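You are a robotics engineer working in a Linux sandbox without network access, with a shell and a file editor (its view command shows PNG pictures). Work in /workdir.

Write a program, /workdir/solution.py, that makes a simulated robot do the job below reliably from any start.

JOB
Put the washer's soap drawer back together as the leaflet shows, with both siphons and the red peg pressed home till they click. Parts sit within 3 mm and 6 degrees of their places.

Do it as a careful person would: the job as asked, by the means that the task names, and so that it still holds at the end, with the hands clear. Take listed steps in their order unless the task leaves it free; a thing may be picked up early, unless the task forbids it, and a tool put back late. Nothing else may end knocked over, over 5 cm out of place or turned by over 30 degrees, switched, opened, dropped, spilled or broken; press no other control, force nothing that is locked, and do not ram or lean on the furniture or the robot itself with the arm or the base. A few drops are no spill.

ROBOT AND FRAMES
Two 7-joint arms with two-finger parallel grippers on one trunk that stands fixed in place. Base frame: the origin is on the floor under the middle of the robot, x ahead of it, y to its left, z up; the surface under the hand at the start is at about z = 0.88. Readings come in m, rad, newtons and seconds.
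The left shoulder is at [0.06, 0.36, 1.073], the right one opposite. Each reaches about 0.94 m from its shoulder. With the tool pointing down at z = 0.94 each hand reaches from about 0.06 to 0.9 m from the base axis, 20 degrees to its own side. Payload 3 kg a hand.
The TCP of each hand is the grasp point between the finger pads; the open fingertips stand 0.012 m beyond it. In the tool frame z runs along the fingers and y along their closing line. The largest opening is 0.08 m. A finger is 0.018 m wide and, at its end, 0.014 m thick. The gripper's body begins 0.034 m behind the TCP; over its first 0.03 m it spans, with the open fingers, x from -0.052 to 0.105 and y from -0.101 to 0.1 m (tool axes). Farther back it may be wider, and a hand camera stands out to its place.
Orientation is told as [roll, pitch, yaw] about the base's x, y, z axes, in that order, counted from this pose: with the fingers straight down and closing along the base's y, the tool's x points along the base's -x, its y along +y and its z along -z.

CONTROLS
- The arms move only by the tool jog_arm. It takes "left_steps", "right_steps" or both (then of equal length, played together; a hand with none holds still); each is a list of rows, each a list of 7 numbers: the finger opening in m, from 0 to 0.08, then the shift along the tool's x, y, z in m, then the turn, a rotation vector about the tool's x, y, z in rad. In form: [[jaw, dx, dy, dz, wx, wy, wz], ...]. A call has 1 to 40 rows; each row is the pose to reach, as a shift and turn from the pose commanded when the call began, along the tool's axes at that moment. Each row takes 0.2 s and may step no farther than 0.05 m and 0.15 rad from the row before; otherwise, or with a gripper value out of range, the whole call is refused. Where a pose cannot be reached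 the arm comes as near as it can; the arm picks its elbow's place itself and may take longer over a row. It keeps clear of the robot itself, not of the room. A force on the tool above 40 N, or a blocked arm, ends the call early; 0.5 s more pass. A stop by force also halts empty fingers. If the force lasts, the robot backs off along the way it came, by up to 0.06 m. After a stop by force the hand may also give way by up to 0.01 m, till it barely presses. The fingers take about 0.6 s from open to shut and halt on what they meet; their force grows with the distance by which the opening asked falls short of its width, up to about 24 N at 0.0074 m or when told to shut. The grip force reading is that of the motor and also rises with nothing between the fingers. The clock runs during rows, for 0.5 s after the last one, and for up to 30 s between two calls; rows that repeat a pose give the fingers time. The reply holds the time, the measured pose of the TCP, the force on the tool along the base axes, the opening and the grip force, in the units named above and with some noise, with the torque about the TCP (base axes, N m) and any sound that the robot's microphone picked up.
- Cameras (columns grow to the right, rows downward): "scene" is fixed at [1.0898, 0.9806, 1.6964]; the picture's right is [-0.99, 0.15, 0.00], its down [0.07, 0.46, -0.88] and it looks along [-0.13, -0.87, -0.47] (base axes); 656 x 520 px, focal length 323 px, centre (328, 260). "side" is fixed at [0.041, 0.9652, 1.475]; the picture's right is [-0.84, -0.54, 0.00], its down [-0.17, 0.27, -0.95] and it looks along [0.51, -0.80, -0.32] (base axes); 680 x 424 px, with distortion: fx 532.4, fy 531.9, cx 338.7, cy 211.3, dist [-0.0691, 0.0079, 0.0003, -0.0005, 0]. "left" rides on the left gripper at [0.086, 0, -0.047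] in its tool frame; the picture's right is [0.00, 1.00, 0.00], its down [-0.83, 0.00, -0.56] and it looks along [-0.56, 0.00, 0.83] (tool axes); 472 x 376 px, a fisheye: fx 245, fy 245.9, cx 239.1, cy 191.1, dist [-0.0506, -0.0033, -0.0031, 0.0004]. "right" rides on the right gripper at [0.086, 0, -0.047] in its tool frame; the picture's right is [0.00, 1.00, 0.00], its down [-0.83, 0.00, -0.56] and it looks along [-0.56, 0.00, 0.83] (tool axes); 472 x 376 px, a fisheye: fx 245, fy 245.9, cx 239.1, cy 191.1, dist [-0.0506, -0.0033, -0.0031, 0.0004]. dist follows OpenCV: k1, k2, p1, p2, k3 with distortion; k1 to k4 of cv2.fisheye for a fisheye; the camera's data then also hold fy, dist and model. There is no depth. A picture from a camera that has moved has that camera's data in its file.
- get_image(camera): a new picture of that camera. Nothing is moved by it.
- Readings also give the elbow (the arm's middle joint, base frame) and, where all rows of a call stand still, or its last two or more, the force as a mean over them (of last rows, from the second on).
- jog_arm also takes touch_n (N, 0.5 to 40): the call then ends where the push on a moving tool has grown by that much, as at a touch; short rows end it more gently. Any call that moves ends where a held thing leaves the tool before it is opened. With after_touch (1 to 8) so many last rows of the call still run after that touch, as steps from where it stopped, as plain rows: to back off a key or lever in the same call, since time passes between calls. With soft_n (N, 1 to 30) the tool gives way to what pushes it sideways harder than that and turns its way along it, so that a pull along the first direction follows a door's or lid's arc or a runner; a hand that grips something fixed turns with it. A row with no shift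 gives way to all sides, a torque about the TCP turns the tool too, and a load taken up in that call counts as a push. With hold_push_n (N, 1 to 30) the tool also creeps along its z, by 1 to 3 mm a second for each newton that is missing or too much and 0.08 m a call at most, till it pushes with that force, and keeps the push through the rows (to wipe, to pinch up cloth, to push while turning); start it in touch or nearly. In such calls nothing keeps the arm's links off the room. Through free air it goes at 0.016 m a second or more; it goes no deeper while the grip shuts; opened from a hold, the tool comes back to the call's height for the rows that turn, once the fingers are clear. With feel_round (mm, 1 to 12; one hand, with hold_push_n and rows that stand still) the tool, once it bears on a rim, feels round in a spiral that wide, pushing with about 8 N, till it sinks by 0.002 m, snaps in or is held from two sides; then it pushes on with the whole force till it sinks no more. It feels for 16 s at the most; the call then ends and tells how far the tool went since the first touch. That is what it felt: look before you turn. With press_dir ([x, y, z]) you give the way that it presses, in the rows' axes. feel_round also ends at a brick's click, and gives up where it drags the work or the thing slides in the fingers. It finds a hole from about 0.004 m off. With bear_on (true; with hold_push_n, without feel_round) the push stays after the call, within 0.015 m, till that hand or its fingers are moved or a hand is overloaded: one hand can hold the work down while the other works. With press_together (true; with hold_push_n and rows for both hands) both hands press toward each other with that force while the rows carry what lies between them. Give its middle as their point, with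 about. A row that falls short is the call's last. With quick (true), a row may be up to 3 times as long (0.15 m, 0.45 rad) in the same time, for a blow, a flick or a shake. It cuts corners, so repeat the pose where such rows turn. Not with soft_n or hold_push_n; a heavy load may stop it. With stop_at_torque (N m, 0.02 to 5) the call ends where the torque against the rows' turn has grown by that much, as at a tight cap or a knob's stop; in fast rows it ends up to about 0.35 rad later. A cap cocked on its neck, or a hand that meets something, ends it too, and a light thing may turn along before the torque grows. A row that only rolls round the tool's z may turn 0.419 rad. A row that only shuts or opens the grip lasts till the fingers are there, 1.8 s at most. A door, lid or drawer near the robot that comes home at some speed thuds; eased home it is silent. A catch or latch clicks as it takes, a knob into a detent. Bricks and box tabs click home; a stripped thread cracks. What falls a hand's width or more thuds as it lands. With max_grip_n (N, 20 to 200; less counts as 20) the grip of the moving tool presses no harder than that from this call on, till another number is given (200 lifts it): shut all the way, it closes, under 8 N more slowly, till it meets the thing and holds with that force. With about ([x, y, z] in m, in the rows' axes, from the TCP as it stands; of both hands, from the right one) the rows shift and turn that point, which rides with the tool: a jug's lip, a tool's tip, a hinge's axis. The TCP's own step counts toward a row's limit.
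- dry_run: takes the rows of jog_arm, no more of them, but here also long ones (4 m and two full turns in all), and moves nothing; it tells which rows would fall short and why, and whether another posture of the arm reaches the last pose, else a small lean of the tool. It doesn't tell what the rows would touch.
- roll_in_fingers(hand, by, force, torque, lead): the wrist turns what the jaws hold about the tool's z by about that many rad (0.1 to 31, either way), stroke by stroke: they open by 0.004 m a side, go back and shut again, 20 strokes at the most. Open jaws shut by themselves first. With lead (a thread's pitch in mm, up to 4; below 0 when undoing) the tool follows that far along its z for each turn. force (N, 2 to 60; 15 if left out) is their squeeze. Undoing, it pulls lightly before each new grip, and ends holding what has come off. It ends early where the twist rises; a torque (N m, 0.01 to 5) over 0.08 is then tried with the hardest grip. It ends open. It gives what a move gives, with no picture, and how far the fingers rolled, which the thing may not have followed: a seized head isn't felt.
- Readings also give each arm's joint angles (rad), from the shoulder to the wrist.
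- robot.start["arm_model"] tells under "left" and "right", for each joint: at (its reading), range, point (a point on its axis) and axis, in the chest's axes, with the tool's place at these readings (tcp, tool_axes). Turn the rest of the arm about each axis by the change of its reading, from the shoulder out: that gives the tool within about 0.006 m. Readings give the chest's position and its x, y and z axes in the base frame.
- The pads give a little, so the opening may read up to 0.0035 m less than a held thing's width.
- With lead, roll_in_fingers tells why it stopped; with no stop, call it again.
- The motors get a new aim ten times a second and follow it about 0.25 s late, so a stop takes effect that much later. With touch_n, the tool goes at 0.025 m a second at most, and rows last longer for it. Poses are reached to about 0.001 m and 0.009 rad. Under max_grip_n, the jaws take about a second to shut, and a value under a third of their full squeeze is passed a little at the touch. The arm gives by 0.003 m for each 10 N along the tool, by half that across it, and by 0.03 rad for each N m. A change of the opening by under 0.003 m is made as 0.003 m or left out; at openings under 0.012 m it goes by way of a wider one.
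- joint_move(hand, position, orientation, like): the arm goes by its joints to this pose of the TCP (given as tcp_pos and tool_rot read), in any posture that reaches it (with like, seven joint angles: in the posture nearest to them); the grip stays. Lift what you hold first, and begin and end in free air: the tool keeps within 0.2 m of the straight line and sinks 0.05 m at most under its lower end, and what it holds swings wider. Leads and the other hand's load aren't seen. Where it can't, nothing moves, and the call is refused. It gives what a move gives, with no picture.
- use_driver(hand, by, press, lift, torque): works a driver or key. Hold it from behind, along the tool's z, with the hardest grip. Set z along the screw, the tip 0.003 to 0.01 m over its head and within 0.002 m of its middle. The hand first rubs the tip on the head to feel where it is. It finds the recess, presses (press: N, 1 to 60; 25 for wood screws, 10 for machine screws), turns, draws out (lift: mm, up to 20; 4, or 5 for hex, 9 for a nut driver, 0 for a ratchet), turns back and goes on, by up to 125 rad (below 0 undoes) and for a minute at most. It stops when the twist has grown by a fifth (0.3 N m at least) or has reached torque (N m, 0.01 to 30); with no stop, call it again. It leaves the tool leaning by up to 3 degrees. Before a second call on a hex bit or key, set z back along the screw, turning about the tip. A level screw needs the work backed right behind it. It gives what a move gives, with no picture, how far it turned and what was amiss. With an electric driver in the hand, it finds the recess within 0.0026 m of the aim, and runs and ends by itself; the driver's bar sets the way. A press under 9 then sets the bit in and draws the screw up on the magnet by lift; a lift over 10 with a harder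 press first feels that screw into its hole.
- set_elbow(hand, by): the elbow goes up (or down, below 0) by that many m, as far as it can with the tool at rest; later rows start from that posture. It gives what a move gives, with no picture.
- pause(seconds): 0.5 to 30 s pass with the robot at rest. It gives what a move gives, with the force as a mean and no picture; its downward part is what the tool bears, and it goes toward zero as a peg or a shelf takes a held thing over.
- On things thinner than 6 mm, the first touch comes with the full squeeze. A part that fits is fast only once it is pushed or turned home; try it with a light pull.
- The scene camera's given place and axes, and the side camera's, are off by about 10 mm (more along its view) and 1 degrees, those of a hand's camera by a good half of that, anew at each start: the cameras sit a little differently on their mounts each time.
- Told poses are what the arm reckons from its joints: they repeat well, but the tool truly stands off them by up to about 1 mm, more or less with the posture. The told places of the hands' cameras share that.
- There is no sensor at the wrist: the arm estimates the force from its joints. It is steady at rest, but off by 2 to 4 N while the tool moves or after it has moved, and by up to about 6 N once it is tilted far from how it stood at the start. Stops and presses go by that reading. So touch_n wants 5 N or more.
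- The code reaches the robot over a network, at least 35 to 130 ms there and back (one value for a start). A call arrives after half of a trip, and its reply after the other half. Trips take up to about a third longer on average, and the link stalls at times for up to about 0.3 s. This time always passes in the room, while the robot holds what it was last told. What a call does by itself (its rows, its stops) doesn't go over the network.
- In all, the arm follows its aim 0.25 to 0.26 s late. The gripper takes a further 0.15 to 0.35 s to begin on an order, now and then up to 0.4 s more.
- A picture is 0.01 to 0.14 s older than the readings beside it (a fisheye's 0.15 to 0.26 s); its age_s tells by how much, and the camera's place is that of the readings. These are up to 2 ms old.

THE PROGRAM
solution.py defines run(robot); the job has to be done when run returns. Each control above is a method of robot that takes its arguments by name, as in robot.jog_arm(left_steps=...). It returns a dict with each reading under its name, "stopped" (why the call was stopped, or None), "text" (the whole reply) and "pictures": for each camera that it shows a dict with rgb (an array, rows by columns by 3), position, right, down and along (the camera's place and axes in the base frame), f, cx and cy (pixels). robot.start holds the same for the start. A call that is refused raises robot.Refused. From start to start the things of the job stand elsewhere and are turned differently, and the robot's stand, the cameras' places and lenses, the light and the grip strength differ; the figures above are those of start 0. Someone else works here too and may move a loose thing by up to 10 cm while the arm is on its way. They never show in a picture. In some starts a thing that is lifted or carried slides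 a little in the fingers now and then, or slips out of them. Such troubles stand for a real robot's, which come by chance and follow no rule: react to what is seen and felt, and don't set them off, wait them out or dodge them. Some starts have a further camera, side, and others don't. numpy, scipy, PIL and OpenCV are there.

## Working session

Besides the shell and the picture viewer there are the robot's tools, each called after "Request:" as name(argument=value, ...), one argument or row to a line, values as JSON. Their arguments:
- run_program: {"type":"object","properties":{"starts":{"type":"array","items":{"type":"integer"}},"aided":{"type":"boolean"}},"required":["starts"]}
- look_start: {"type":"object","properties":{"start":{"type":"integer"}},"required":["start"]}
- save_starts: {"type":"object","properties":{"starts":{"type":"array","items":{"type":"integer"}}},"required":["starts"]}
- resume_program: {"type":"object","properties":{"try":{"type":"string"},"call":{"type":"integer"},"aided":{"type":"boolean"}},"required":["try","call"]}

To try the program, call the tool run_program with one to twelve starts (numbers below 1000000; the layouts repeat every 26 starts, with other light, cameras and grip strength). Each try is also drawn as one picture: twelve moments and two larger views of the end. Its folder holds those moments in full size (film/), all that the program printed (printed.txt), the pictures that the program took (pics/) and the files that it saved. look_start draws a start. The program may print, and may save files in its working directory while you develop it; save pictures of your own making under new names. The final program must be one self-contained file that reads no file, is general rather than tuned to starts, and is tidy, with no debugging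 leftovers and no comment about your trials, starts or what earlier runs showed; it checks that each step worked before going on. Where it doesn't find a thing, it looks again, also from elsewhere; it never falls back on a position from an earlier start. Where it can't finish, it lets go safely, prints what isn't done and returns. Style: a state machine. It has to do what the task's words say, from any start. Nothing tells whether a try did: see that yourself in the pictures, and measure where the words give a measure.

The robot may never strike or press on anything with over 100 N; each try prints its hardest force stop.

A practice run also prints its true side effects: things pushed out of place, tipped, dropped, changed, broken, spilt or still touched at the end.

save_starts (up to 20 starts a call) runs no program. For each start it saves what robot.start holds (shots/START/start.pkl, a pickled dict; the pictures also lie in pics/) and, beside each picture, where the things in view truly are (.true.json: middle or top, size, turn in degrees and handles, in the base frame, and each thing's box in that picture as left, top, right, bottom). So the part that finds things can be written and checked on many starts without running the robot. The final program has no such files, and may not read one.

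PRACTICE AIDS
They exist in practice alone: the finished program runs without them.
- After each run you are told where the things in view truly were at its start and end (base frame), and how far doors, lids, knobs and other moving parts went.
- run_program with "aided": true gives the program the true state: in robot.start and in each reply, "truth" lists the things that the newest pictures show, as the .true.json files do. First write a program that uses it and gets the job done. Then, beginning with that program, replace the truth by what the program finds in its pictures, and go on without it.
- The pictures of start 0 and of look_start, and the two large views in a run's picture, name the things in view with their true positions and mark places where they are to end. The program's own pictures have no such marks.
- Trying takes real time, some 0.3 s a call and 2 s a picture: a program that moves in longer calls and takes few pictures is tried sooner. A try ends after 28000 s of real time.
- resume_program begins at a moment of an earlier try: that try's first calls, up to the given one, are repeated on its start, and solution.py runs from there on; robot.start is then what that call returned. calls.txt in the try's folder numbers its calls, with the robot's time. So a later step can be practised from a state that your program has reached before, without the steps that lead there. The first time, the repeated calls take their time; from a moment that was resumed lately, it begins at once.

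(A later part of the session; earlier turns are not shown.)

```bash
cd /workdir && cat src/j_job.py; cat dev/tail.py dev/h_short.py; cat lg.sh at.sh
```

```text
# ---------------------------------------------------------------------------
# The job, as a state machine: each state does one step, checks it, and returns the next state
# ---------------------------------------------------------------------------

def cloud(middle, halves):
    return middle + np.array(list(itertools.product((-1, 1), repeat=3))) * halves


class Job:
    MOST_SETBACKS = 9

    def __init__(self, robot):
        self.rig = Rig(robot)
        self.scene = Scene(self.rig)
        self.planner = Planner(self.rig, self.scene)
        self.mover = Mover(self.rig, self.scene, self.planner)
        self.calibration, self.part = None, None
        self.setbacks, self.moves, self.checks = 0, 0, 0

    def run(self):
        state = self.find_drawer
        while state:
            try:
                state = state()
            except Setback as setback:
                print(f"{self.part.name if self.part else 'looking round'}: {setback}")
                self.setbacks += 1
                state = self.recover if self.setbacks < 40 else None
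        self.finish()

    # Getting to know the bench

    def find_drawer(self):
        rig, scene, views = self.rig, self.scene, []
        for hand in HANDS:
            rig.slide(hand, raised(rig.tool(hand), 1.28 - rig.tool(hand)[2, 3]), 0.04)
        shift = self.planner.rng.normal(size=3) * (0.05, 0.04, 0) * min(self.setbacks, 1)
        for hand in HANDS:
            self.mover.park(OTHER[hand])
            tool = pose(shift + (0.55, 0.2 * SIDE[hand], 1.26), TOOL_DOWN)
            found = self.planner.stances(hand, tool[None, None], np.zeros(1), scene.things())
            if self.mover.go([stance for stance, _ in found]):
                views.append(rig.picture(hand))
        fits = find_drawer(views) if views else []
        if not any(fit.support > 0.55 for fit in fits):
            raise Setback("the drawer is not to be seen")
        self.calibration = Calibration(max(fits, key=lambda fit: fit.support).pose)
        for view, fit in zip(views, fits):
            if fit.support > 0.5:
                self.calibration.add(view, fit)
        scene.views = views
        scene.place_drawer(self.calibration.drawer, sure=False)
        return self.calibrate

    def calibrate(self):
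        rig, scene, calibration = self.rig, self.scene, self.calibration
        for hand in HANDS:
            self.mover.park(OTHER[hand])
            turns, misses = [], 0

            def merit(ways, tools):
                news = [size(turn_vector(tools[:, :3, :3] @ axes.T)) for axes in turns] + [np.full(len(tools), 1.1)]
                return 2 * np.min(news, 0) + 2 * from_above(ways, 0.8)

            while len(turns) < 5 and misses < 4:
                rig.mount.update(calibration.mounts)
                view = fit = None
                if self.mover.go(self.planner.viewpoints(hand, apply(scene.drawer, cloud(0.05 * EZ, (0.1, 0.06, 0))), 0.22, merit)):
                    view = rig.picture(hand)
                    fit = fit_drawer(view, calibration.drawer, [5 * MM, 11 * MM, 18 * MM])
                if fit is None or fit.support < 0.6:
                    misses += 1
                    continue
                if fit_drawer(view, fit.pose @ ABOUT_TURN, []).support > fit.support + 0.02 and not scene.sure:
                    raise Setback("the drawer lies the other way round")
                calibration.add(view, fit)
                scene.place_drawer(calibration.drawer, sure=True)
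                scene.views.append(view)
                turns.append(rig.tool(hand)[:3, :3])
            if len(turns) < 3:
                raise Setback(f"the {hand} camera does not show the drawer well")
        rig.mount.update(calibration.mounts)
        scene.settle_views()
        return self.survey

    def survey(self):
        """Looks over the bench, and wider if something is still missing."""
        scene = self.scene
        near = [(-0.23, 0.03), (0.23, 0.03)] + [(0, 0.03)] * (not scene.views)
        for places in (near, [(0, -0.22), (0, 0.13), (-0.3, -0.2), (0.3, -0.2), (-0.35, 0.1), (0.35, 0.1)]):
            for x, y in places:
                self.mover.look_round(apply(scene.bench, cloud((x, y, 0.03), (0.08, 0.07, 0))), 0.23, 3 if places is near else 2)
            scene.search_all()
            if all(part.pose is not None for part in scene.parts if part is self.part or not self.part):
                break
        scene.unknown = None
        return self.choose

    # One part after the other

    def choose(self):
        waiting = [part for part in self.scene.parts if not part.done and part.setbacks < self.MOST_SETBACKS]
        self.part, self.moves = waiting[0] if waiting else None, 0
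        return self.inspect if waiting else self.check_all

    def inspect(self):
        """Finds the part in close pictures from two sides; for a siphon, from toward its ends till one shows the bore."""
        part, scene = self.part, self.scene
        for attempt in range(3):
            if part.pose is None:
                break
            before, end_on = part.pose, (2 + 3 * attempt) * part.kind.bored
            self.mover.look_round(apply(before, part.shape.filling[:12]), 0.12 + part.shape.radius, 2,
                                  lambda ways: end_on * np.abs(ways @ before[:3, 2]), part)
            scene.search(part)
            if part.pose is not None and apart(part.pose, before, part.kind)[0] < 0.04:
                if part.clicked or (scene.proud(part, part.pose) < np.inf and part.presses < 3):
                    return self.verify
                if attempt or not part.kind.bored or part.bore > 8:
                    return self.pick
        part.setbacks += 1
        scene.views = []
        return self.survey

    def pick(self):
        part, rig = self.part, self.rig
        plans = self.planner.pick_plans(part)
        if not plans:
            part.setbacks += 2
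            raise Setback("there is no room for a hand to take it")
        plans = [plan for plan in plans if plan.hand == plans[0].hand]
        hand = plans[0].hand
        self.mover.park(OTHER[hand])
        rig.grip(hand, max(plan.grasp.openings(plan.spare) for plan in plans[:3]))
        plan = self.mover.go(plans)
        if plan is None:
            raise Setback("no free way leads to it")
        self.close_on(plan)
        rig.slide(hand, raised(rig.tool(hand), 16 * MM), 3 * MM, touch_n=20)
        rig.slide(hand, raised(rig.tool(hand), plan.lift - 16 * MM), 8 * MM)
        return self.hold

    def close_on(self, plan):
        """From its stance, a hand closes in on the part, looking as it goes, and grips it."""
        part, rig, scene, hand, grasp = self.part, self.rig, self.scene, plan.hand, plan.grasp
        opening, axis = grasp.openings(plan.spare), part.pose[:3, 2]
        rig.grip(hand, opening)
        for back in (None, 18 * MM):
            if back:
                rig.slide(hand, backed(part.pose @ grasp.tools, back), 5 * MM, touch_n=TOUCH)
            if not scene.confirm(part, scene.look(hand)) or part.pose[:3, 2] @ axis < 0:
                raise Setback("it does not lie as it seemed to")
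        goal = part.pose @ grasp.tools
        rig.slide(hand, backed(goal, 16 * MM), 2 * MM, touch_n=TOUCH)
        rig.line(hand, goal, 2 * MM, touch_n=TOUCH)
        if not rig.near(hand, goal, 3 * MM):
            raise Setback("the fingers met something on the way in")
        if not part.holder and np.ptp(apply(part.pose, part.shape.points)[:, 2]) < 7 * MM:
            rig.push(hand, -EZ, 3 * MM, 4)
        width = rig.grip(hand, 0)
        if not (width > 0.3 * grasp.widths if grasp.costs >= UNSURE else abs(width + 0.8 * MM - grasp.widths) < 2.2 * MM + 0.03 * width):
            rig.grip(hand, opening)
            raise Setback(f"the fingers shut to {width / MM:.1f} mm instead of {grasp.widths / MM:.1f} mm")
        scene.take(part, hand, grasp)

    def check_grip(self):
        if not self.scene.holds(self.part):
            raise Setback("it has slipped out of the fingers")

    def look_at_hold(self, with_both):
        """Measures how the part sits in the fingers. Returns the merit of that, and whether it has slid."""
        part, scene, before = self.part, self.scene, self.part.grasp.tools
        views = [scene.look(part.holder)] + ([scene.look(OTHER[part.holder], follow=False)] if with_both else [])
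        self.check_grip()
        merit = scene.measure_hold(part, views)
        distance, angle = apart(inverse(before), inverse(part.grasp.tools), part.kind)
        return merit, distance > 3.5 * MM or angle > 7 * DEG

    def hold_is_unchanged(self, with_both):
        merit, slid = self.look_at_hold(with_both)
        if merit < 0.8:
            raise Setback("it is not in the fingers as it should be")
        return not slid

    def hold(self):
        """With the part in a hand: to its seat if this hold allows that, else to the other hand, else onto the table."""
        part, mover = self.part, self.mover
        self.moves += 1
        self.check_grip()
        if part.grasp.costs >= UNSURE or self.moves > 7 or part.misfits > 1 or part.setbacks >= self.MOST_SETBACKS:
            return self.put_down
        merit, slid = self.look_at_hold(False)
        if slid or merit < 1.1:
            self.hold_is_unchanged(mover.go(self.planner.watch_plans(part)) is not None)
        mover.park(OTHER[part.holder])
        stance = mover.go(self.planner.place_plans(part))
        if stance is None:
            return self.hand_over
        part.relabel(stance.grasp.tools @ inverse(part.grasp.tools))
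        return self.insert

    def hand_over(self):
        part, rig, mover = self.part, self.rig, self.mover
        giver, taker = part.holder, OTHER[part.holder]
        for giving, taking in itertools.islice(self.planner.pass_plans(part), 8):
            rig.grip(taker, taking.grasp.openings(taking.spare))
            if mover.go([giving]) and mover.go([taking]):
                break
        else:
            return self.put_down
        if not self.hold_is_unchanged(True):
            return self.hold
        given = part.grasp
        self.close_on(taking)
        goal = backed(rig.tool(giver), APPROACH)
        for spare in (SPARE, 2 * SPARE):
            rig.grip(giver, given.openings(spare))
            if not rig.line(giver, goal, 4 * MM, touch_n=TOUCH):
                return self.hold
        raise Setback("the first hand does not come free")

    def put_down(self):
        part, rig, scene = self.part, self.rig, self.scene
        hand = part.holder
        self.mover.park(OTHER[hand])
        if self.mover.go(self.planner.put_down_plans(part)) is None:
            raise Setback("there is no free place to put it down")
        self.check_grip()
        start = rig.tool(hand)
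        if not rig.line(hand, raised(start, 20 * MM - LIFT), 5 * MM, touch_n=TOUCH):
            rig.line(hand, raised(start, -LIFT - 2 * MM), 1.2 * MM, touch_n=TOUCH)
        rig.grip(hand, rig.opening(hand) + 20 * MM)
        scene.let_go(part)
        part.setbacks, part.misfits = part.setbacks + 1, 0
        rig.slide(hand, raised(rig.tool(hand), LIFT), 5 * MM)
        return self.choose

    def over_seat(self, height):
        """The tool's pose that holds the part so high over its seat."""
        return raised(self.scene.goal(self.part) @ self.part.grasp.tools, height)

    def height(self):
        return self.rig.tool(self.part.holder)[2, 3] - self.over_seat(0)[2, 3]

    def insert(self):
        """Aims by what both hands' cameras show; where the part does not go in, it aims anew."""
        part, rig = self.part, self.rig
        watched = self.mover.go(self.planner.watch_plans(part)) is not None
        if not self.hold_is_unchanged(watched):
            return self.hold
        for reach in (3 * MM, 3 * MM, 5 * MM):
            rig.slide(part.holder, self.over_seat(part.hover), 5 * MM, touch_n=TOUCH)
            if not self.hold_is_unchanged(watched):
                self.mover.withdraw(part.holder)
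                return self.hold
            if self.lower(reach) or self.sticks():
                return self.release
        part.misfits += 1
        raise Setback("it does not go into its place")

    def lower(self, reach):
        """Lowers the part into its guide, feeling round where it meets something. Tells whether it went in."""
        part, rig, hand = self.part, self.rig, self.part.holder
        rig.heard_click()
        if not any(rig.line(hand, self.over_seat(part.entry + height), 2.5 * MM, np.inf, touch_n=TOUCH)
                   for height in (5 * MM, 3 * MM, 1.5 * MM)):
            rig.line(hand, self.over_seat(part.release - 1.5 * MM), 1.5 * MM, 3 * MM, touch_n=TOUCH)
        self.check_grip()
        if self.height() > part.inside:
            rig.feel_down(hand, 12 if part.clicks else 8, reach)
            self.check_grip()
            if self.height() > part.release + 1.5 * MM:
                rig.line(hand, raised(rig.tool(hand), part.release - 1.5 * MM - self.height()), 1.5 * MM, 3 * MM, touch_n=TOUCH)
        part.clicked = rig.heard_click() and part.clicks
        return part.clicked or self.height() < part.inside

    def sticks(self):
        """Raises the part a little. If the light drawer comes along, the part is in after all and goes down again."""
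        rig, hand = self.rig, self.part.holder
        before = [self.scene.look(camera, follow=False) for camera in HANDS]
        start = rig.tool(hand)
        rig.line(hand, raised(start, 6 * MM), 2 * MM, touch_n=15)
        if not any(self.scene.look(view.hand, follow=False).support < 0.55 * view.support for view in before):
            return False
        rig.line(hand, start, 2 * MM, touch_n=TOUCH)
        return True

    def release(self):
        part, rig, scene, hand = self.part, self.rig, self.scene, self.part.holder
        way_out = np.array([backed(rig.tool(hand), share * APPROACH) for share in (0, 0.25, 0.5, 1)])
        spare = next((spare for spare in (12 * MM, 8 * MM, 6 * MM)
                      if part.grasp.hands(spare).at(way_out).gap(scene.things(part)).min() > 1.5 * MM), SPARE)
        rig.grip(hand, part.grasp.openings(spare))
        scene.let_go(part)
        part.presses = part.misfits = 0
        rig.slide(hand, way_out[-1], 4 * MM)
        if part.clicks and rig.grip(hand, 0) > 3 * MM:
            part.holder = hand
            raise Setback("it has come along with the fingers")
        return self.press if part.clicks else self.verify

    def press(self):
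        """The shut fingertips push the part down its guide: firmly if it has to click, else lightly."""
        part, rig, scene = self.part, self.rig, self.scene
        part.presses += 1
        plans = self.planner.press_plans(part)
        hand = plans[0].hand if plans else HANDS[0]
        self.mover.park(OTHER[hand])
        rig.grip(hand, 0)
        stance = self.mover.go([plan for plan in plans if plan.hand == hand])
        if stance is None:
            raise Setback("no hand gets over it to press it")
        scene.look(hand)
        height = np.clip(scene.proud(part, part.pose), 0, part.entry)
        rig.heard_click()
        rig.line(hand, raised(stance.tool, height + 4 * MM - APPROACH), 3 * MM, 0.5 * MM, touch_n=TOUCH)
        rig.push(hand, -EZ, rig.tool(hand)[2, 3] - stance.tool[2, 3] + APPROACH + 5 * MM, 29 if part.clicks else 10)
        part.clicked |= rig.heard_click() and part.clicks
        rig.slide(hand, stance.tool, 6 * MM)
        scene.views = []
        return self.verify

    def verify(self):
        """A part that clicks is home once it has clicked; any other has to be seen in its seat."""
        part, scene = self.part, self.scene
        top = apply(scene.goal(part), part.shape.points[np.argsort(part.shape.points[:, 2])[-12:]])
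        face = scene.drawer[:3, 0] * (not part.kind.round)
        seen = part.clicked
        for _ in range(2):
            if not seen:
                self.mover.look_round(top, 0.17, 2, lambda ways: 1.5 * np.abs(ways @ face), part)
                seen = scene.find_at_seat(part)
        if not seen:
            raise Setback("it does not sit in its place")
        if part.clicked if part.clicks else scene.is_home(part):
            part.done, part.pose = True, scene.goal(part)
            self.planner.shunned = []
            return self.choose
        if part.presses < 3:
            return self.press
        raise Setback("it does not go home")

    def check_all(self):
        """A last look over the drawer. A part that is clearly seen out of its seat is done again."""
        scene = self.scene
        self.checks, scene.views = self.checks + 1, []
        self.mover.look_round(apply(scene.drawer, cloud(0.05 * EZ, (0.11, 0.05, 0))), 0.2, 3)
        again = False
        for part in scene.parts:
            if part.done and not part.clicks:
                if not scene.find_at_seat(part) and scene.search(part) > 1.3 and scene.proud(part, part.pose) == np.inf:
                    part.done, again = False, True
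                else:
                    part.pose = scene.goal(part)
        return self.choose if again and self.checks < 3 else None

    def recover(self):
        part, scene = self.part, self.scene
        self.planner.shunned += self.mover.latest
        if part and part.holder and not scene.holds(part):
            self.rig.grip(part.holder, 0.03)
            scene.lose(part)
        for hand in sorted(HANDS, key=lambda hand: scene.load(hand) is not None):
            self.mover.withdraw(hand)
        if not scene.white:
            scene.bench = None
            return self.find_drawer
        if part is None:
            return self.survey
        part.setbacks += 1
        scene.views = []
        return self.hold if part.holder else self.choose

    def finish(self):
        """Puts down what a hand still holds, takes both hands away, and tells how far the job got."""
        steps = [self.put_down] * bool(self.part and self.part.holder)
        for step in steps + [functools.partial(move, hand) for move in (self.mover.withdraw, self.mover.park) for hand in HANDS]:
            try:
                step()
            except Setback as setback:
                print(setback)
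        missing = [part.name for part in self.scene.parts if not part.done]
        print("Not done: " + ", ".join(missing) if missing else "The drawer is together.")


def run(robot):
    Job(robot).run()


# ======================= development logging (not in the final file) =======================
import pickle, time, traceback
np.set_printoptions(precision=1, suppress=True, linewidth=200)
class _L:
    f=None; calls=0; pics=[]; truth={}; job=None; t0=0; ev=[]; hist=[]
def _log(*a):
    print(f'[{_L.calls}]',*a,file=_L.f); _L.f.flush()
def _d(a,b):
    d=difference(a,b); return f'{d[:3]*1e3} {d[3:]/DEG}'
def _note(r):
    t=r.get('truth')
    for x in (t if isinstance(t,list) else (t or {}).get('things',[])): 
        _L.truth.setdefault(x['name'],[]); _L.truth[x['name']]=[y for y in _L.truth[x['name']] if y['call']==_L.calls]+[dict(x,call=_L.calls)]
def _err(part):
    if part.pose is None: return 'none'
    ts=_L.truth.get('divider' if 'divider' in part.name else part.name)
    if not ts: return ''
    c=spot(part.pose,(part.shape.points.min(0)+part.shape.points.max(0))/2); t=min(ts,key=lambda t:size(c-t['centre']))
    return f"err {(c-t['centre'])*1e3} tilt {math.acos(np.clip(part.pose[2,2],-1,1))/DEG:.0f}/{t['tilt']}"+('' if t['call']==_L.calls else ' (old)')
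def _wrap(cls,name,after=None,before=None):
    f=getattr(cls,name)
    def g(self,*a,**k):
        t=time.process_time(); b=before(self,*a,**k) if before else None; r=f(self,*a,**k)
        if after: after(self,r,b,time.process_time()-t,*a,**k)
        return r
    g.__name__=name; setattr(cls,name,g)
class _Robot:
    def __init__(s,r): s._r=r; s.start=r.start; s.Refused=r.Refused; _note(r.start)
    def __getattr__(s,n):
        f=getattr(s._r,n)
        def g(**k):
            _L.calls+=1
            try: r=f(**k)
            except s.Refused as e: _log('REFUSED',n,str(e)[:200]); raise
            _note(r)
            extra={a:b for a,b in r.items() if not a.startswith(('left','right','chest')) and a not in('stopped','text','clock','pictures','truth','head pan, tilt','stops so far')}
            if n=='jog_arm':
                h='left' if 'left_steps' in k else 'right'; rows=k[h+'_steps']
                _log('   jog',h[0],len(rows),np.array(rows[-1][:4])*1e3,{a:b for a,b in k.items() if 'steps' not in a and a!='press_dir'} or '','F',np.array(r[h+'_contact_force']),'w%.1f g%.0f'%(r[h+'_gripper_width']*1e3,r[h+'_finger_force']),'z%.1f'%((r[h+'_tcp_pos'][2]-BOARD_TOP)*1e3),r['stopped'] or '',extra or '')
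            elif n!='get_image' and (r['stopped'] or extra): _log('  ',n,r['stopped'],extra)
            elif n=='joint_move':
                e=np.abs(np.array(r[k['hand']+'_joint angles'])-k['like']).max()
                if e>.15: _log('   joint_move posture off %.2f'%e)
            return r
        return g
def _ev(kind,part,views):
    _L.ev.append(dict(call=_L.calls,kind=kind,name=part.name,pose=part.pose,views=[(v.call,v.hand,v.frame) for v in views]))
def _pic(self,v,b,t,hand): v.call=_L.calls; _L.pics.append([v.call,v.hand,v.frame,v.told,v.hides.frames.astype(np.float32),v.hides.halves.astype(np.float32)]); v.rec=_L.pics[-1]
_wrap(Rig,'picture',_pic)
_wrap(Scene,'register',lambda s,r,b,t,v,*a:(v.rec.__setitem__(2,v.frame),setattr(v,'drawer_fit',r)))
_wrap(Scene,'look',lambda s,v,b,t,h,**k:_log('  look',h[0],'n%d s%.2f'%(v.drawer_fit.count,v.drawer_fit.support),'drift',difference(s.rig.told(h),s.rig.tool(h))[:3]*1e3,'dr',difference(s.bench,s.drawer)[[0,1,5]]*(1e3,1e3,1/DEG)))
_wrap(Scene,'search',lambda s,r,b,t,p:(_log('  search',p.name,'merit %.2f bore %.0f'%(r,p.bore),_err(p),'t%.0f'%t),_ev('search',p,s.views)))
_wrap(Scene,'confirm',lambda s,r,b,t,p,v:(_log('  confirm',r,_d(b,p.pose),'bore %.0f'%p.bore,_err(p)),_ev('confirm',p,[v])),lambda s,p,v:p.pose)
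_wrap(Scene,'measure_hold',lambda s,r,b,t,p,v:(_log('  hold merit %.2f'%r,len(v),'shift',_d(np.eye(4),inverse(p.grasp.tools)@b),'bore %.0f'%p.bore,_err(p)),_ev('hold',p,v)),lambda s,p,v:p.grasp.tools)
_wrap(Scene,'fit_at_seat',lambda s,r,b,t,p:(_log('  seatfit',p.name,'merit %.2f'%r[1],_d(s.goal(p),r[0]),'proud %.1f'%(s.proud(p,r[0])*1e3))))
_wrap(Scene,'find_at_seat',lambda s,r,b,t,p:(_log('  seated',r,_err(p)),_ev('seated',p,s.views)))
def _st(x): return f'{x.hand[0]} c{x.cost:.1f} lean{math.acos(min(1,1-lean(x.tool)))/DEG:.0f}'+(f' w{x.grasp.widths*1e3:.0f} at{x.grasp.tools[:3,3]*1e3}' if x.grasp is not None else '')
for _n in ('pick_plans','place_plans','press_plans','put_down_plans','watch_plans'):
    _wrap(Planner,_n,lambda s,r,b,t,p,_n=_n:_log('  '+_n,len(r),_st(r[0]) if r else '','t%.0f'%t))
_wrap(Mover,'go',lambda s,r,b,t,st,**k:(r is None or t>3 or r is not st[0]) and _log('  go',len(st),r and _st(r),'t%.0f'%t))
def _state(name):
    f=getattr(Job,name)
    def g(self):
        _log('STATE',name,self.part.name if self.part else '','clock %.0f cpu %.0f wall %.0f'%(self.rig.reply['clock'],time.process_time(),time.time()-_L.t0))
        _L.hist.append((_L.calls,name,self.part and self.part.name))
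        S=self.scene; _L.snaps[_L.calls,name]=pickle.dumps(dict(parts=[(p.pose,p.bore,p.holder,p.grasp and (p.grasp.tools,p.grasp.widths,p.grasp.costs),p.clicked,p.done) for p in S.parts],part=self.part and S.parts.index(self.part),
            scene=(S.bench,S.drawer,S.leaflet,S.white),rig=(self.rig.order,self.rig.mount,self.rig.drift),reply={k:v for k,v in self.rig.reply.items() if k!='pictures'}))
        try: return f(self)
        except Setback as e: _log('SETBACK',e); raise
    g.__name__=name; setattr(Job,name,g)
_L.snaps={}
for _n in STATES: _state(_n)
def run(robot):
    _L.f=open('log.txt','w'); _L.t0=time.time(); R=_Robot(robot); res=globals().get('RESUME')
    if res:
        L=pickle.load(open(f'/workdir/runs/{res[0]}/log.pkl','rb')); R.start=L['start']; _L.calls=res[1]
    job=_L.job=Job(R)
    if res:
        s=pickle.loads(L['snaps'][[k for k in L['snaps'] if k[0]==res[1]][-1]]); S=job.scene
        S.bench,S.drawer,S.leaflet,S.white=s['scene']; S.sure=True; job.rig.order,job.rig.mount,job.rig.drift=s['rig']; job.rig.reply=robot.start
        for p,x in zip(S.parts,s['parts']):
            p.pose,p.bore,p.holder,g,p.clicked,p.done=x; p.grasp=g and Grasps(*g); p.known_hold=g and g[0]
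        job.part=None if s['part'] is None else S.parts[s['part']]
        _log('resumed; pose mismatch',[float(size(np.array(s['reply'][h+'_tcp_pos'])-robot.start[h+'_tcp_pos'])) for h in HANDS])
    try: HOOK(job)
    except Exception: traceback.print_exc(limit=-3); _log(traceback.format_exc())
    v=_L.pics[0] if _L.pics else None
    pickle.dump(dict(ev=_L.ev,snaps=_L.snaps,hist=_L.hist,start={k:v for k,v in R.start.items() if k!='pictures'},pics=_L.pics),open('log.pkl','wb'))
    print('calls',_L.calls,'pics',len(_L.pics),'clock %.0f cpu %.0f wall %.0f'%(job.rig.reply['clock'],time.process_time(),time.time()-_L.t0))
def HOOK(job):
    job.MOST_SETBACKS=6; job.run()
#!/bin/bash
# lg.sh run from to : condensed log
awk -v a=$2 -v b=$3 '{n=substr($1,2)+0} n>=a&&n<=b' runs/$1/log.txt | sed -E 's/\{"(left|right) joints allow[^]]*\](, )?//; s/ +/ /g; s/\[ /[/g; s/ \]/]/g; s/\{.touch_n.: ([0-9]+)\}/T\1/; s/the commanded pose.*//; s/ clock.*//; s/-0\. /0 /g; s/\. / /g; s/\.\]/]/g; s/ \}$//; s/stopped in row ([0-9]+) \((left|right) hand\): the force on the tool changed by as much as was asked/TOUCH@\1/; s/\{.stops so far[^}]*\}//' | sed -E "s/ ?\{.head pan[^]]*\](, )?(.stops so far.*)?\}?//" | grep -vE "pause None$|joint_move None$" | grep -vE "${4:-^$}" | cut -c1-170
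#!/bin/bash
# at.sh run pattern nth before after [exclude]
c=$(grep -E "$2" runs/$1/log.txt | sed -n ${3}p | sed -E 's/^\[([0-9]+)\].*/\1/'); ./lg.sh $1 $((c-$4)) $((c+$5)) "${6:-look|joint_move None}"
```

```bash
cd /workdir && ls runs | tail -30 | tr '\n' ' '; echo; grep -n "REFUSED" runs/018*9/log.txt | head -5; ls dev | tr '\n' ' '; free -m; du -sh runs; df -h /workdir | tail -1
```

```text
011_start5 012_start0 012_start10 012_start19 012_start22 012_start25 012_start5 013_start1 013_start13 013_start16 013_start2 013_start3 013_start7 014_start13 015_start13 015_start7 016_start1 017_start1 018_start11 018_start12 018_start14 018_start15 018_start17 018_start18 018_start20 018_start23 018_start24 018_start4 018_start6 018_start9 
91:[163] REFUSED joint_move it found no way there; nothing moved
97:[164] REFUSED joint_move it found no way there; nothing moved
103:[165] REFUSED joint_move it found no way there; nothing moved
109:[166] REFUSED joint_move it found no way there; nothing moved
115:[167] REFUSED joint_move it found no way there; nothing moved
big.py cal.pkl cal0.pkl cal1.pkl collect.py data.py diag.py dr.py fit0.py fitbody.py fitbody2.py fitparts.py found1.pkl found10.pkl found15.pkl found16.pkl found19.pkl found21.pkl found22.pkl found25.pkl found3.pkl found4.pkl found5.pkl found8.pkl found9.pkl fp2.py fp3.py fp4.py fp5.py fw.py h_bk.py h_feel.py h_short.py h_st.py he0.pkl hues.pkl kin0.py lay.py leaf.py lib0.py m2.py maps.py o1.txt o2.txt ov.py ov2.py par.sh pegfit.py ring.py rv.py s1.py s2.py seat.py src_012 t_arm.py t_body.py t_cal.py t_d2.py t_d3.py t_hue.py t_hue2.py t_mem.py t_p1.py t_park.py t_parts.py t_pass.py t_plan.py t_reg.py t_s.py t_top.py tail.py wash.py z.py                total        used        free      shared  buff/cache   available
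Mem:            3984         345        3352          13         514        3639
Swap:              0           0           0
1.8G	runs
/dev/vda        252G  3.4G   78G   5% /
```

```bash
cd /workdir && ./lg.sh 018_start9 150 166 | head -50; cat dev/t_park.py | head -30; cat dev/t_hue2.py; cat dev/t_reg.py
```

```text
[151] look l n565 s0.86 drift [0.2 0 0] dr [0.9 0.6 0]
[153] look r n273 s0.84 drift [1.8 -0.9 -0.3] dr [0.9 0.6 0]
[153] hold merit 1.66 2 shift [3.1 -0.4 -1.8] [-0.1 -2.3 -0.1] bore 184 err [-1.6 1 3.1] tilt 3/2
[154] jog l 9 [0 -6.9 -0.3 20.2] T8 F [0.6 -1.7 0.7] w18.2 g25 z68.8 
[155] jog l 1 [0 -0.6 0.3 2.1] T8 F [0.2 -1.7 0.5] w18.2 g25 z66.5 
[156] jog l 1 [0 -0.2 0.4 1.4] T8 F [-0.1 -2.5 0.5] w18.2 g25 z65.2 
[157] jog l 13 [0 -4.9 0.3 18.5] T8 F [-1.8 -0.6 1.7] w18.2 g25 z45.8 
[157] STATE release softener siphon
[158] jog l 1 [27 0 0 0] {'max_grip_n': 26} F [-0.9 -0.8 1.2] w27.2 g0 z45.9 
[160] jog l 14 [27 0 0 -54.9] F [0.2 0.3 -0.3] w27.2 g0 z99.0 
[161] jog l 1 [0 0 0 0] {'max_grip_n': 26} F [0.2 0.5 -0.1] w0.0 g18 z99.0 
[162] STATE press softener siphon
[162] press_plans 143 l c0.1 lean0 t1
[163] REFUSED joint_move it found no way there; nothing moved
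[163] go 1 None t2
[163] SETBACK there is no free way to park the right arm
[163] STATE recover softener siphon
[163] STATE choose softener siphon
[163] STATE inspect softener siphon
[164] REFUSED joint_move it found no way there; nothing moved
[164] go 1 None t2
[164] SETBACK there is no free way to park the right arm
[164] STATE recover softener siphon
[164] STATE choose softener siphon
[164] STATE inspect softener siphon
[165] REFUSED joint_move it found no way there; nothing moved
[165] go 1 None t2
[165] SETBACK there is no free way to park the right arm
[165] STATE recover softener siphon
[165] STATE choose softener siphon
[165] STATE inspect softener siphon
[166] REFUSED joint_move it found no way there; nothing moved
[166] go 1 None t2
[166] SETBACK there is no free way to park the right arm
[166] STATE recover softener siphon
[166] STATE choose softener siphon
[166] STATE inspect softener siphon
exec(open('/workdir/dev/ov.py').read().split("if __name__")[0])
for run,call in (('018_start9',162),('018_start14',123)):
    L=runlog(run); job=restore(run,L,call); rig=job.rig
    for h in HANDS: print(h,rig.joints(h),rig.tool(h)[:3,3],rig.tool(h)[:3,2])
    st=job.mover.homes['right']; print('home',st.joints)
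    way=Space(rig.arms['right'],job.scene.hand('right'),job.mover.surroundings('right')).way(rig.joints('right'),st.joints); print(np.array(way))
    print(rig.arms['right'].tool(np.linspace(way[0],way[1],7))[:,:3,3])
    print(np.array(L['start']['arm_model']['right']['range']).T)
exec(open('/workdir/dev/data.py').read())
D=pickle.load(open('/workdir/dev/hues.pkl','rb')); im=np.full((500,1440,3),255,np.uint8)
C=dict(purple=(140,0,200),yellow=(210,180,0),green=(0,150,0),blue=(0,0,255),teal=(0,150,150),pink=(255,100,180),red=(255,0,0))
for c,rows in D.items():
    sh=np.array([colour_match(np.float32(r[2][None]),c,None).mean() for r in rows]); print(c,len(rows),'share pct 2,10,50',np.percentile(sh,[2,10,50]))
    A=np.float32(np.concatenate([r[2] for r in rows])); A=np.random.default_rng(0).permutation(A)[:7000]; H=cv2.cvtColor(A[None]/np.float32(255),cv2.COLOR_RGB2HSV)[0]
    for h,s,v in H:
        x=int(((h-180)%360)*4); im[int(249-s*249),x%1440]=C[c]; im[int(499-min(v,1)*249),x%1440]=C[c]
for h in range(0,360,20): cv2.putText(im,str(h),(((h-180)%360)*4,260),0,.4,(0,0,0)); im[245:252,((h-180)%360)*4]=0
cv2.imwrite('/workdir/v/a.png',im[:,:,::-1])
exec(open('/workdir/dev/ov.py').read().split("if __name__")[0])
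ims=[]
for a in sys.argv[1:]:
    run,call=a.split(':'); call=int(call); L=runlog(run); job=restore(run,L,call); S=job.scene; v=runview(run,L,call); v.frame=v.told@job.rig.mount[v.hand]
    loads=[p.shape.solid.at(p.pose) for p in S.parts if p.pose is not None]; O=Boxes.join(loads+[S.furniture()])
    for name,sp,play,re in (('free',[MM]*3+[.003]*3,S.DRAWER_PLAY,(3,2,1.5)),('tight',[.5*MM]*3+[.002]*3,np.zeros(6),(1.5,1.5))):
        f=Fit([v],BODY,S.drawer,sp,v.frame,re,S.drawer,play,others=O); e=f.edges[0]; ok=(np.abs(e.misses(f.pose))<.9)&(e.weight>.3); al=np.abs(BODY.along[e.index]).argmax(1)
        print(a,name,difference(S.drawer,f.pose)*(1e3,1e3,1e3,57,57,57),f.count,round(f.support,2),'agree by axis',[(int(ok[al==k].sum()),int((al==k).sum())) for k in range(3)])
        if name=='free' or len(sys.argv)<4: ims.append(cv2.resize(drawfit(v,f,0,2),(708,564),interpolation=cv2.INTER_AREA))
sheet(ims[:2],'a.png',2)
```

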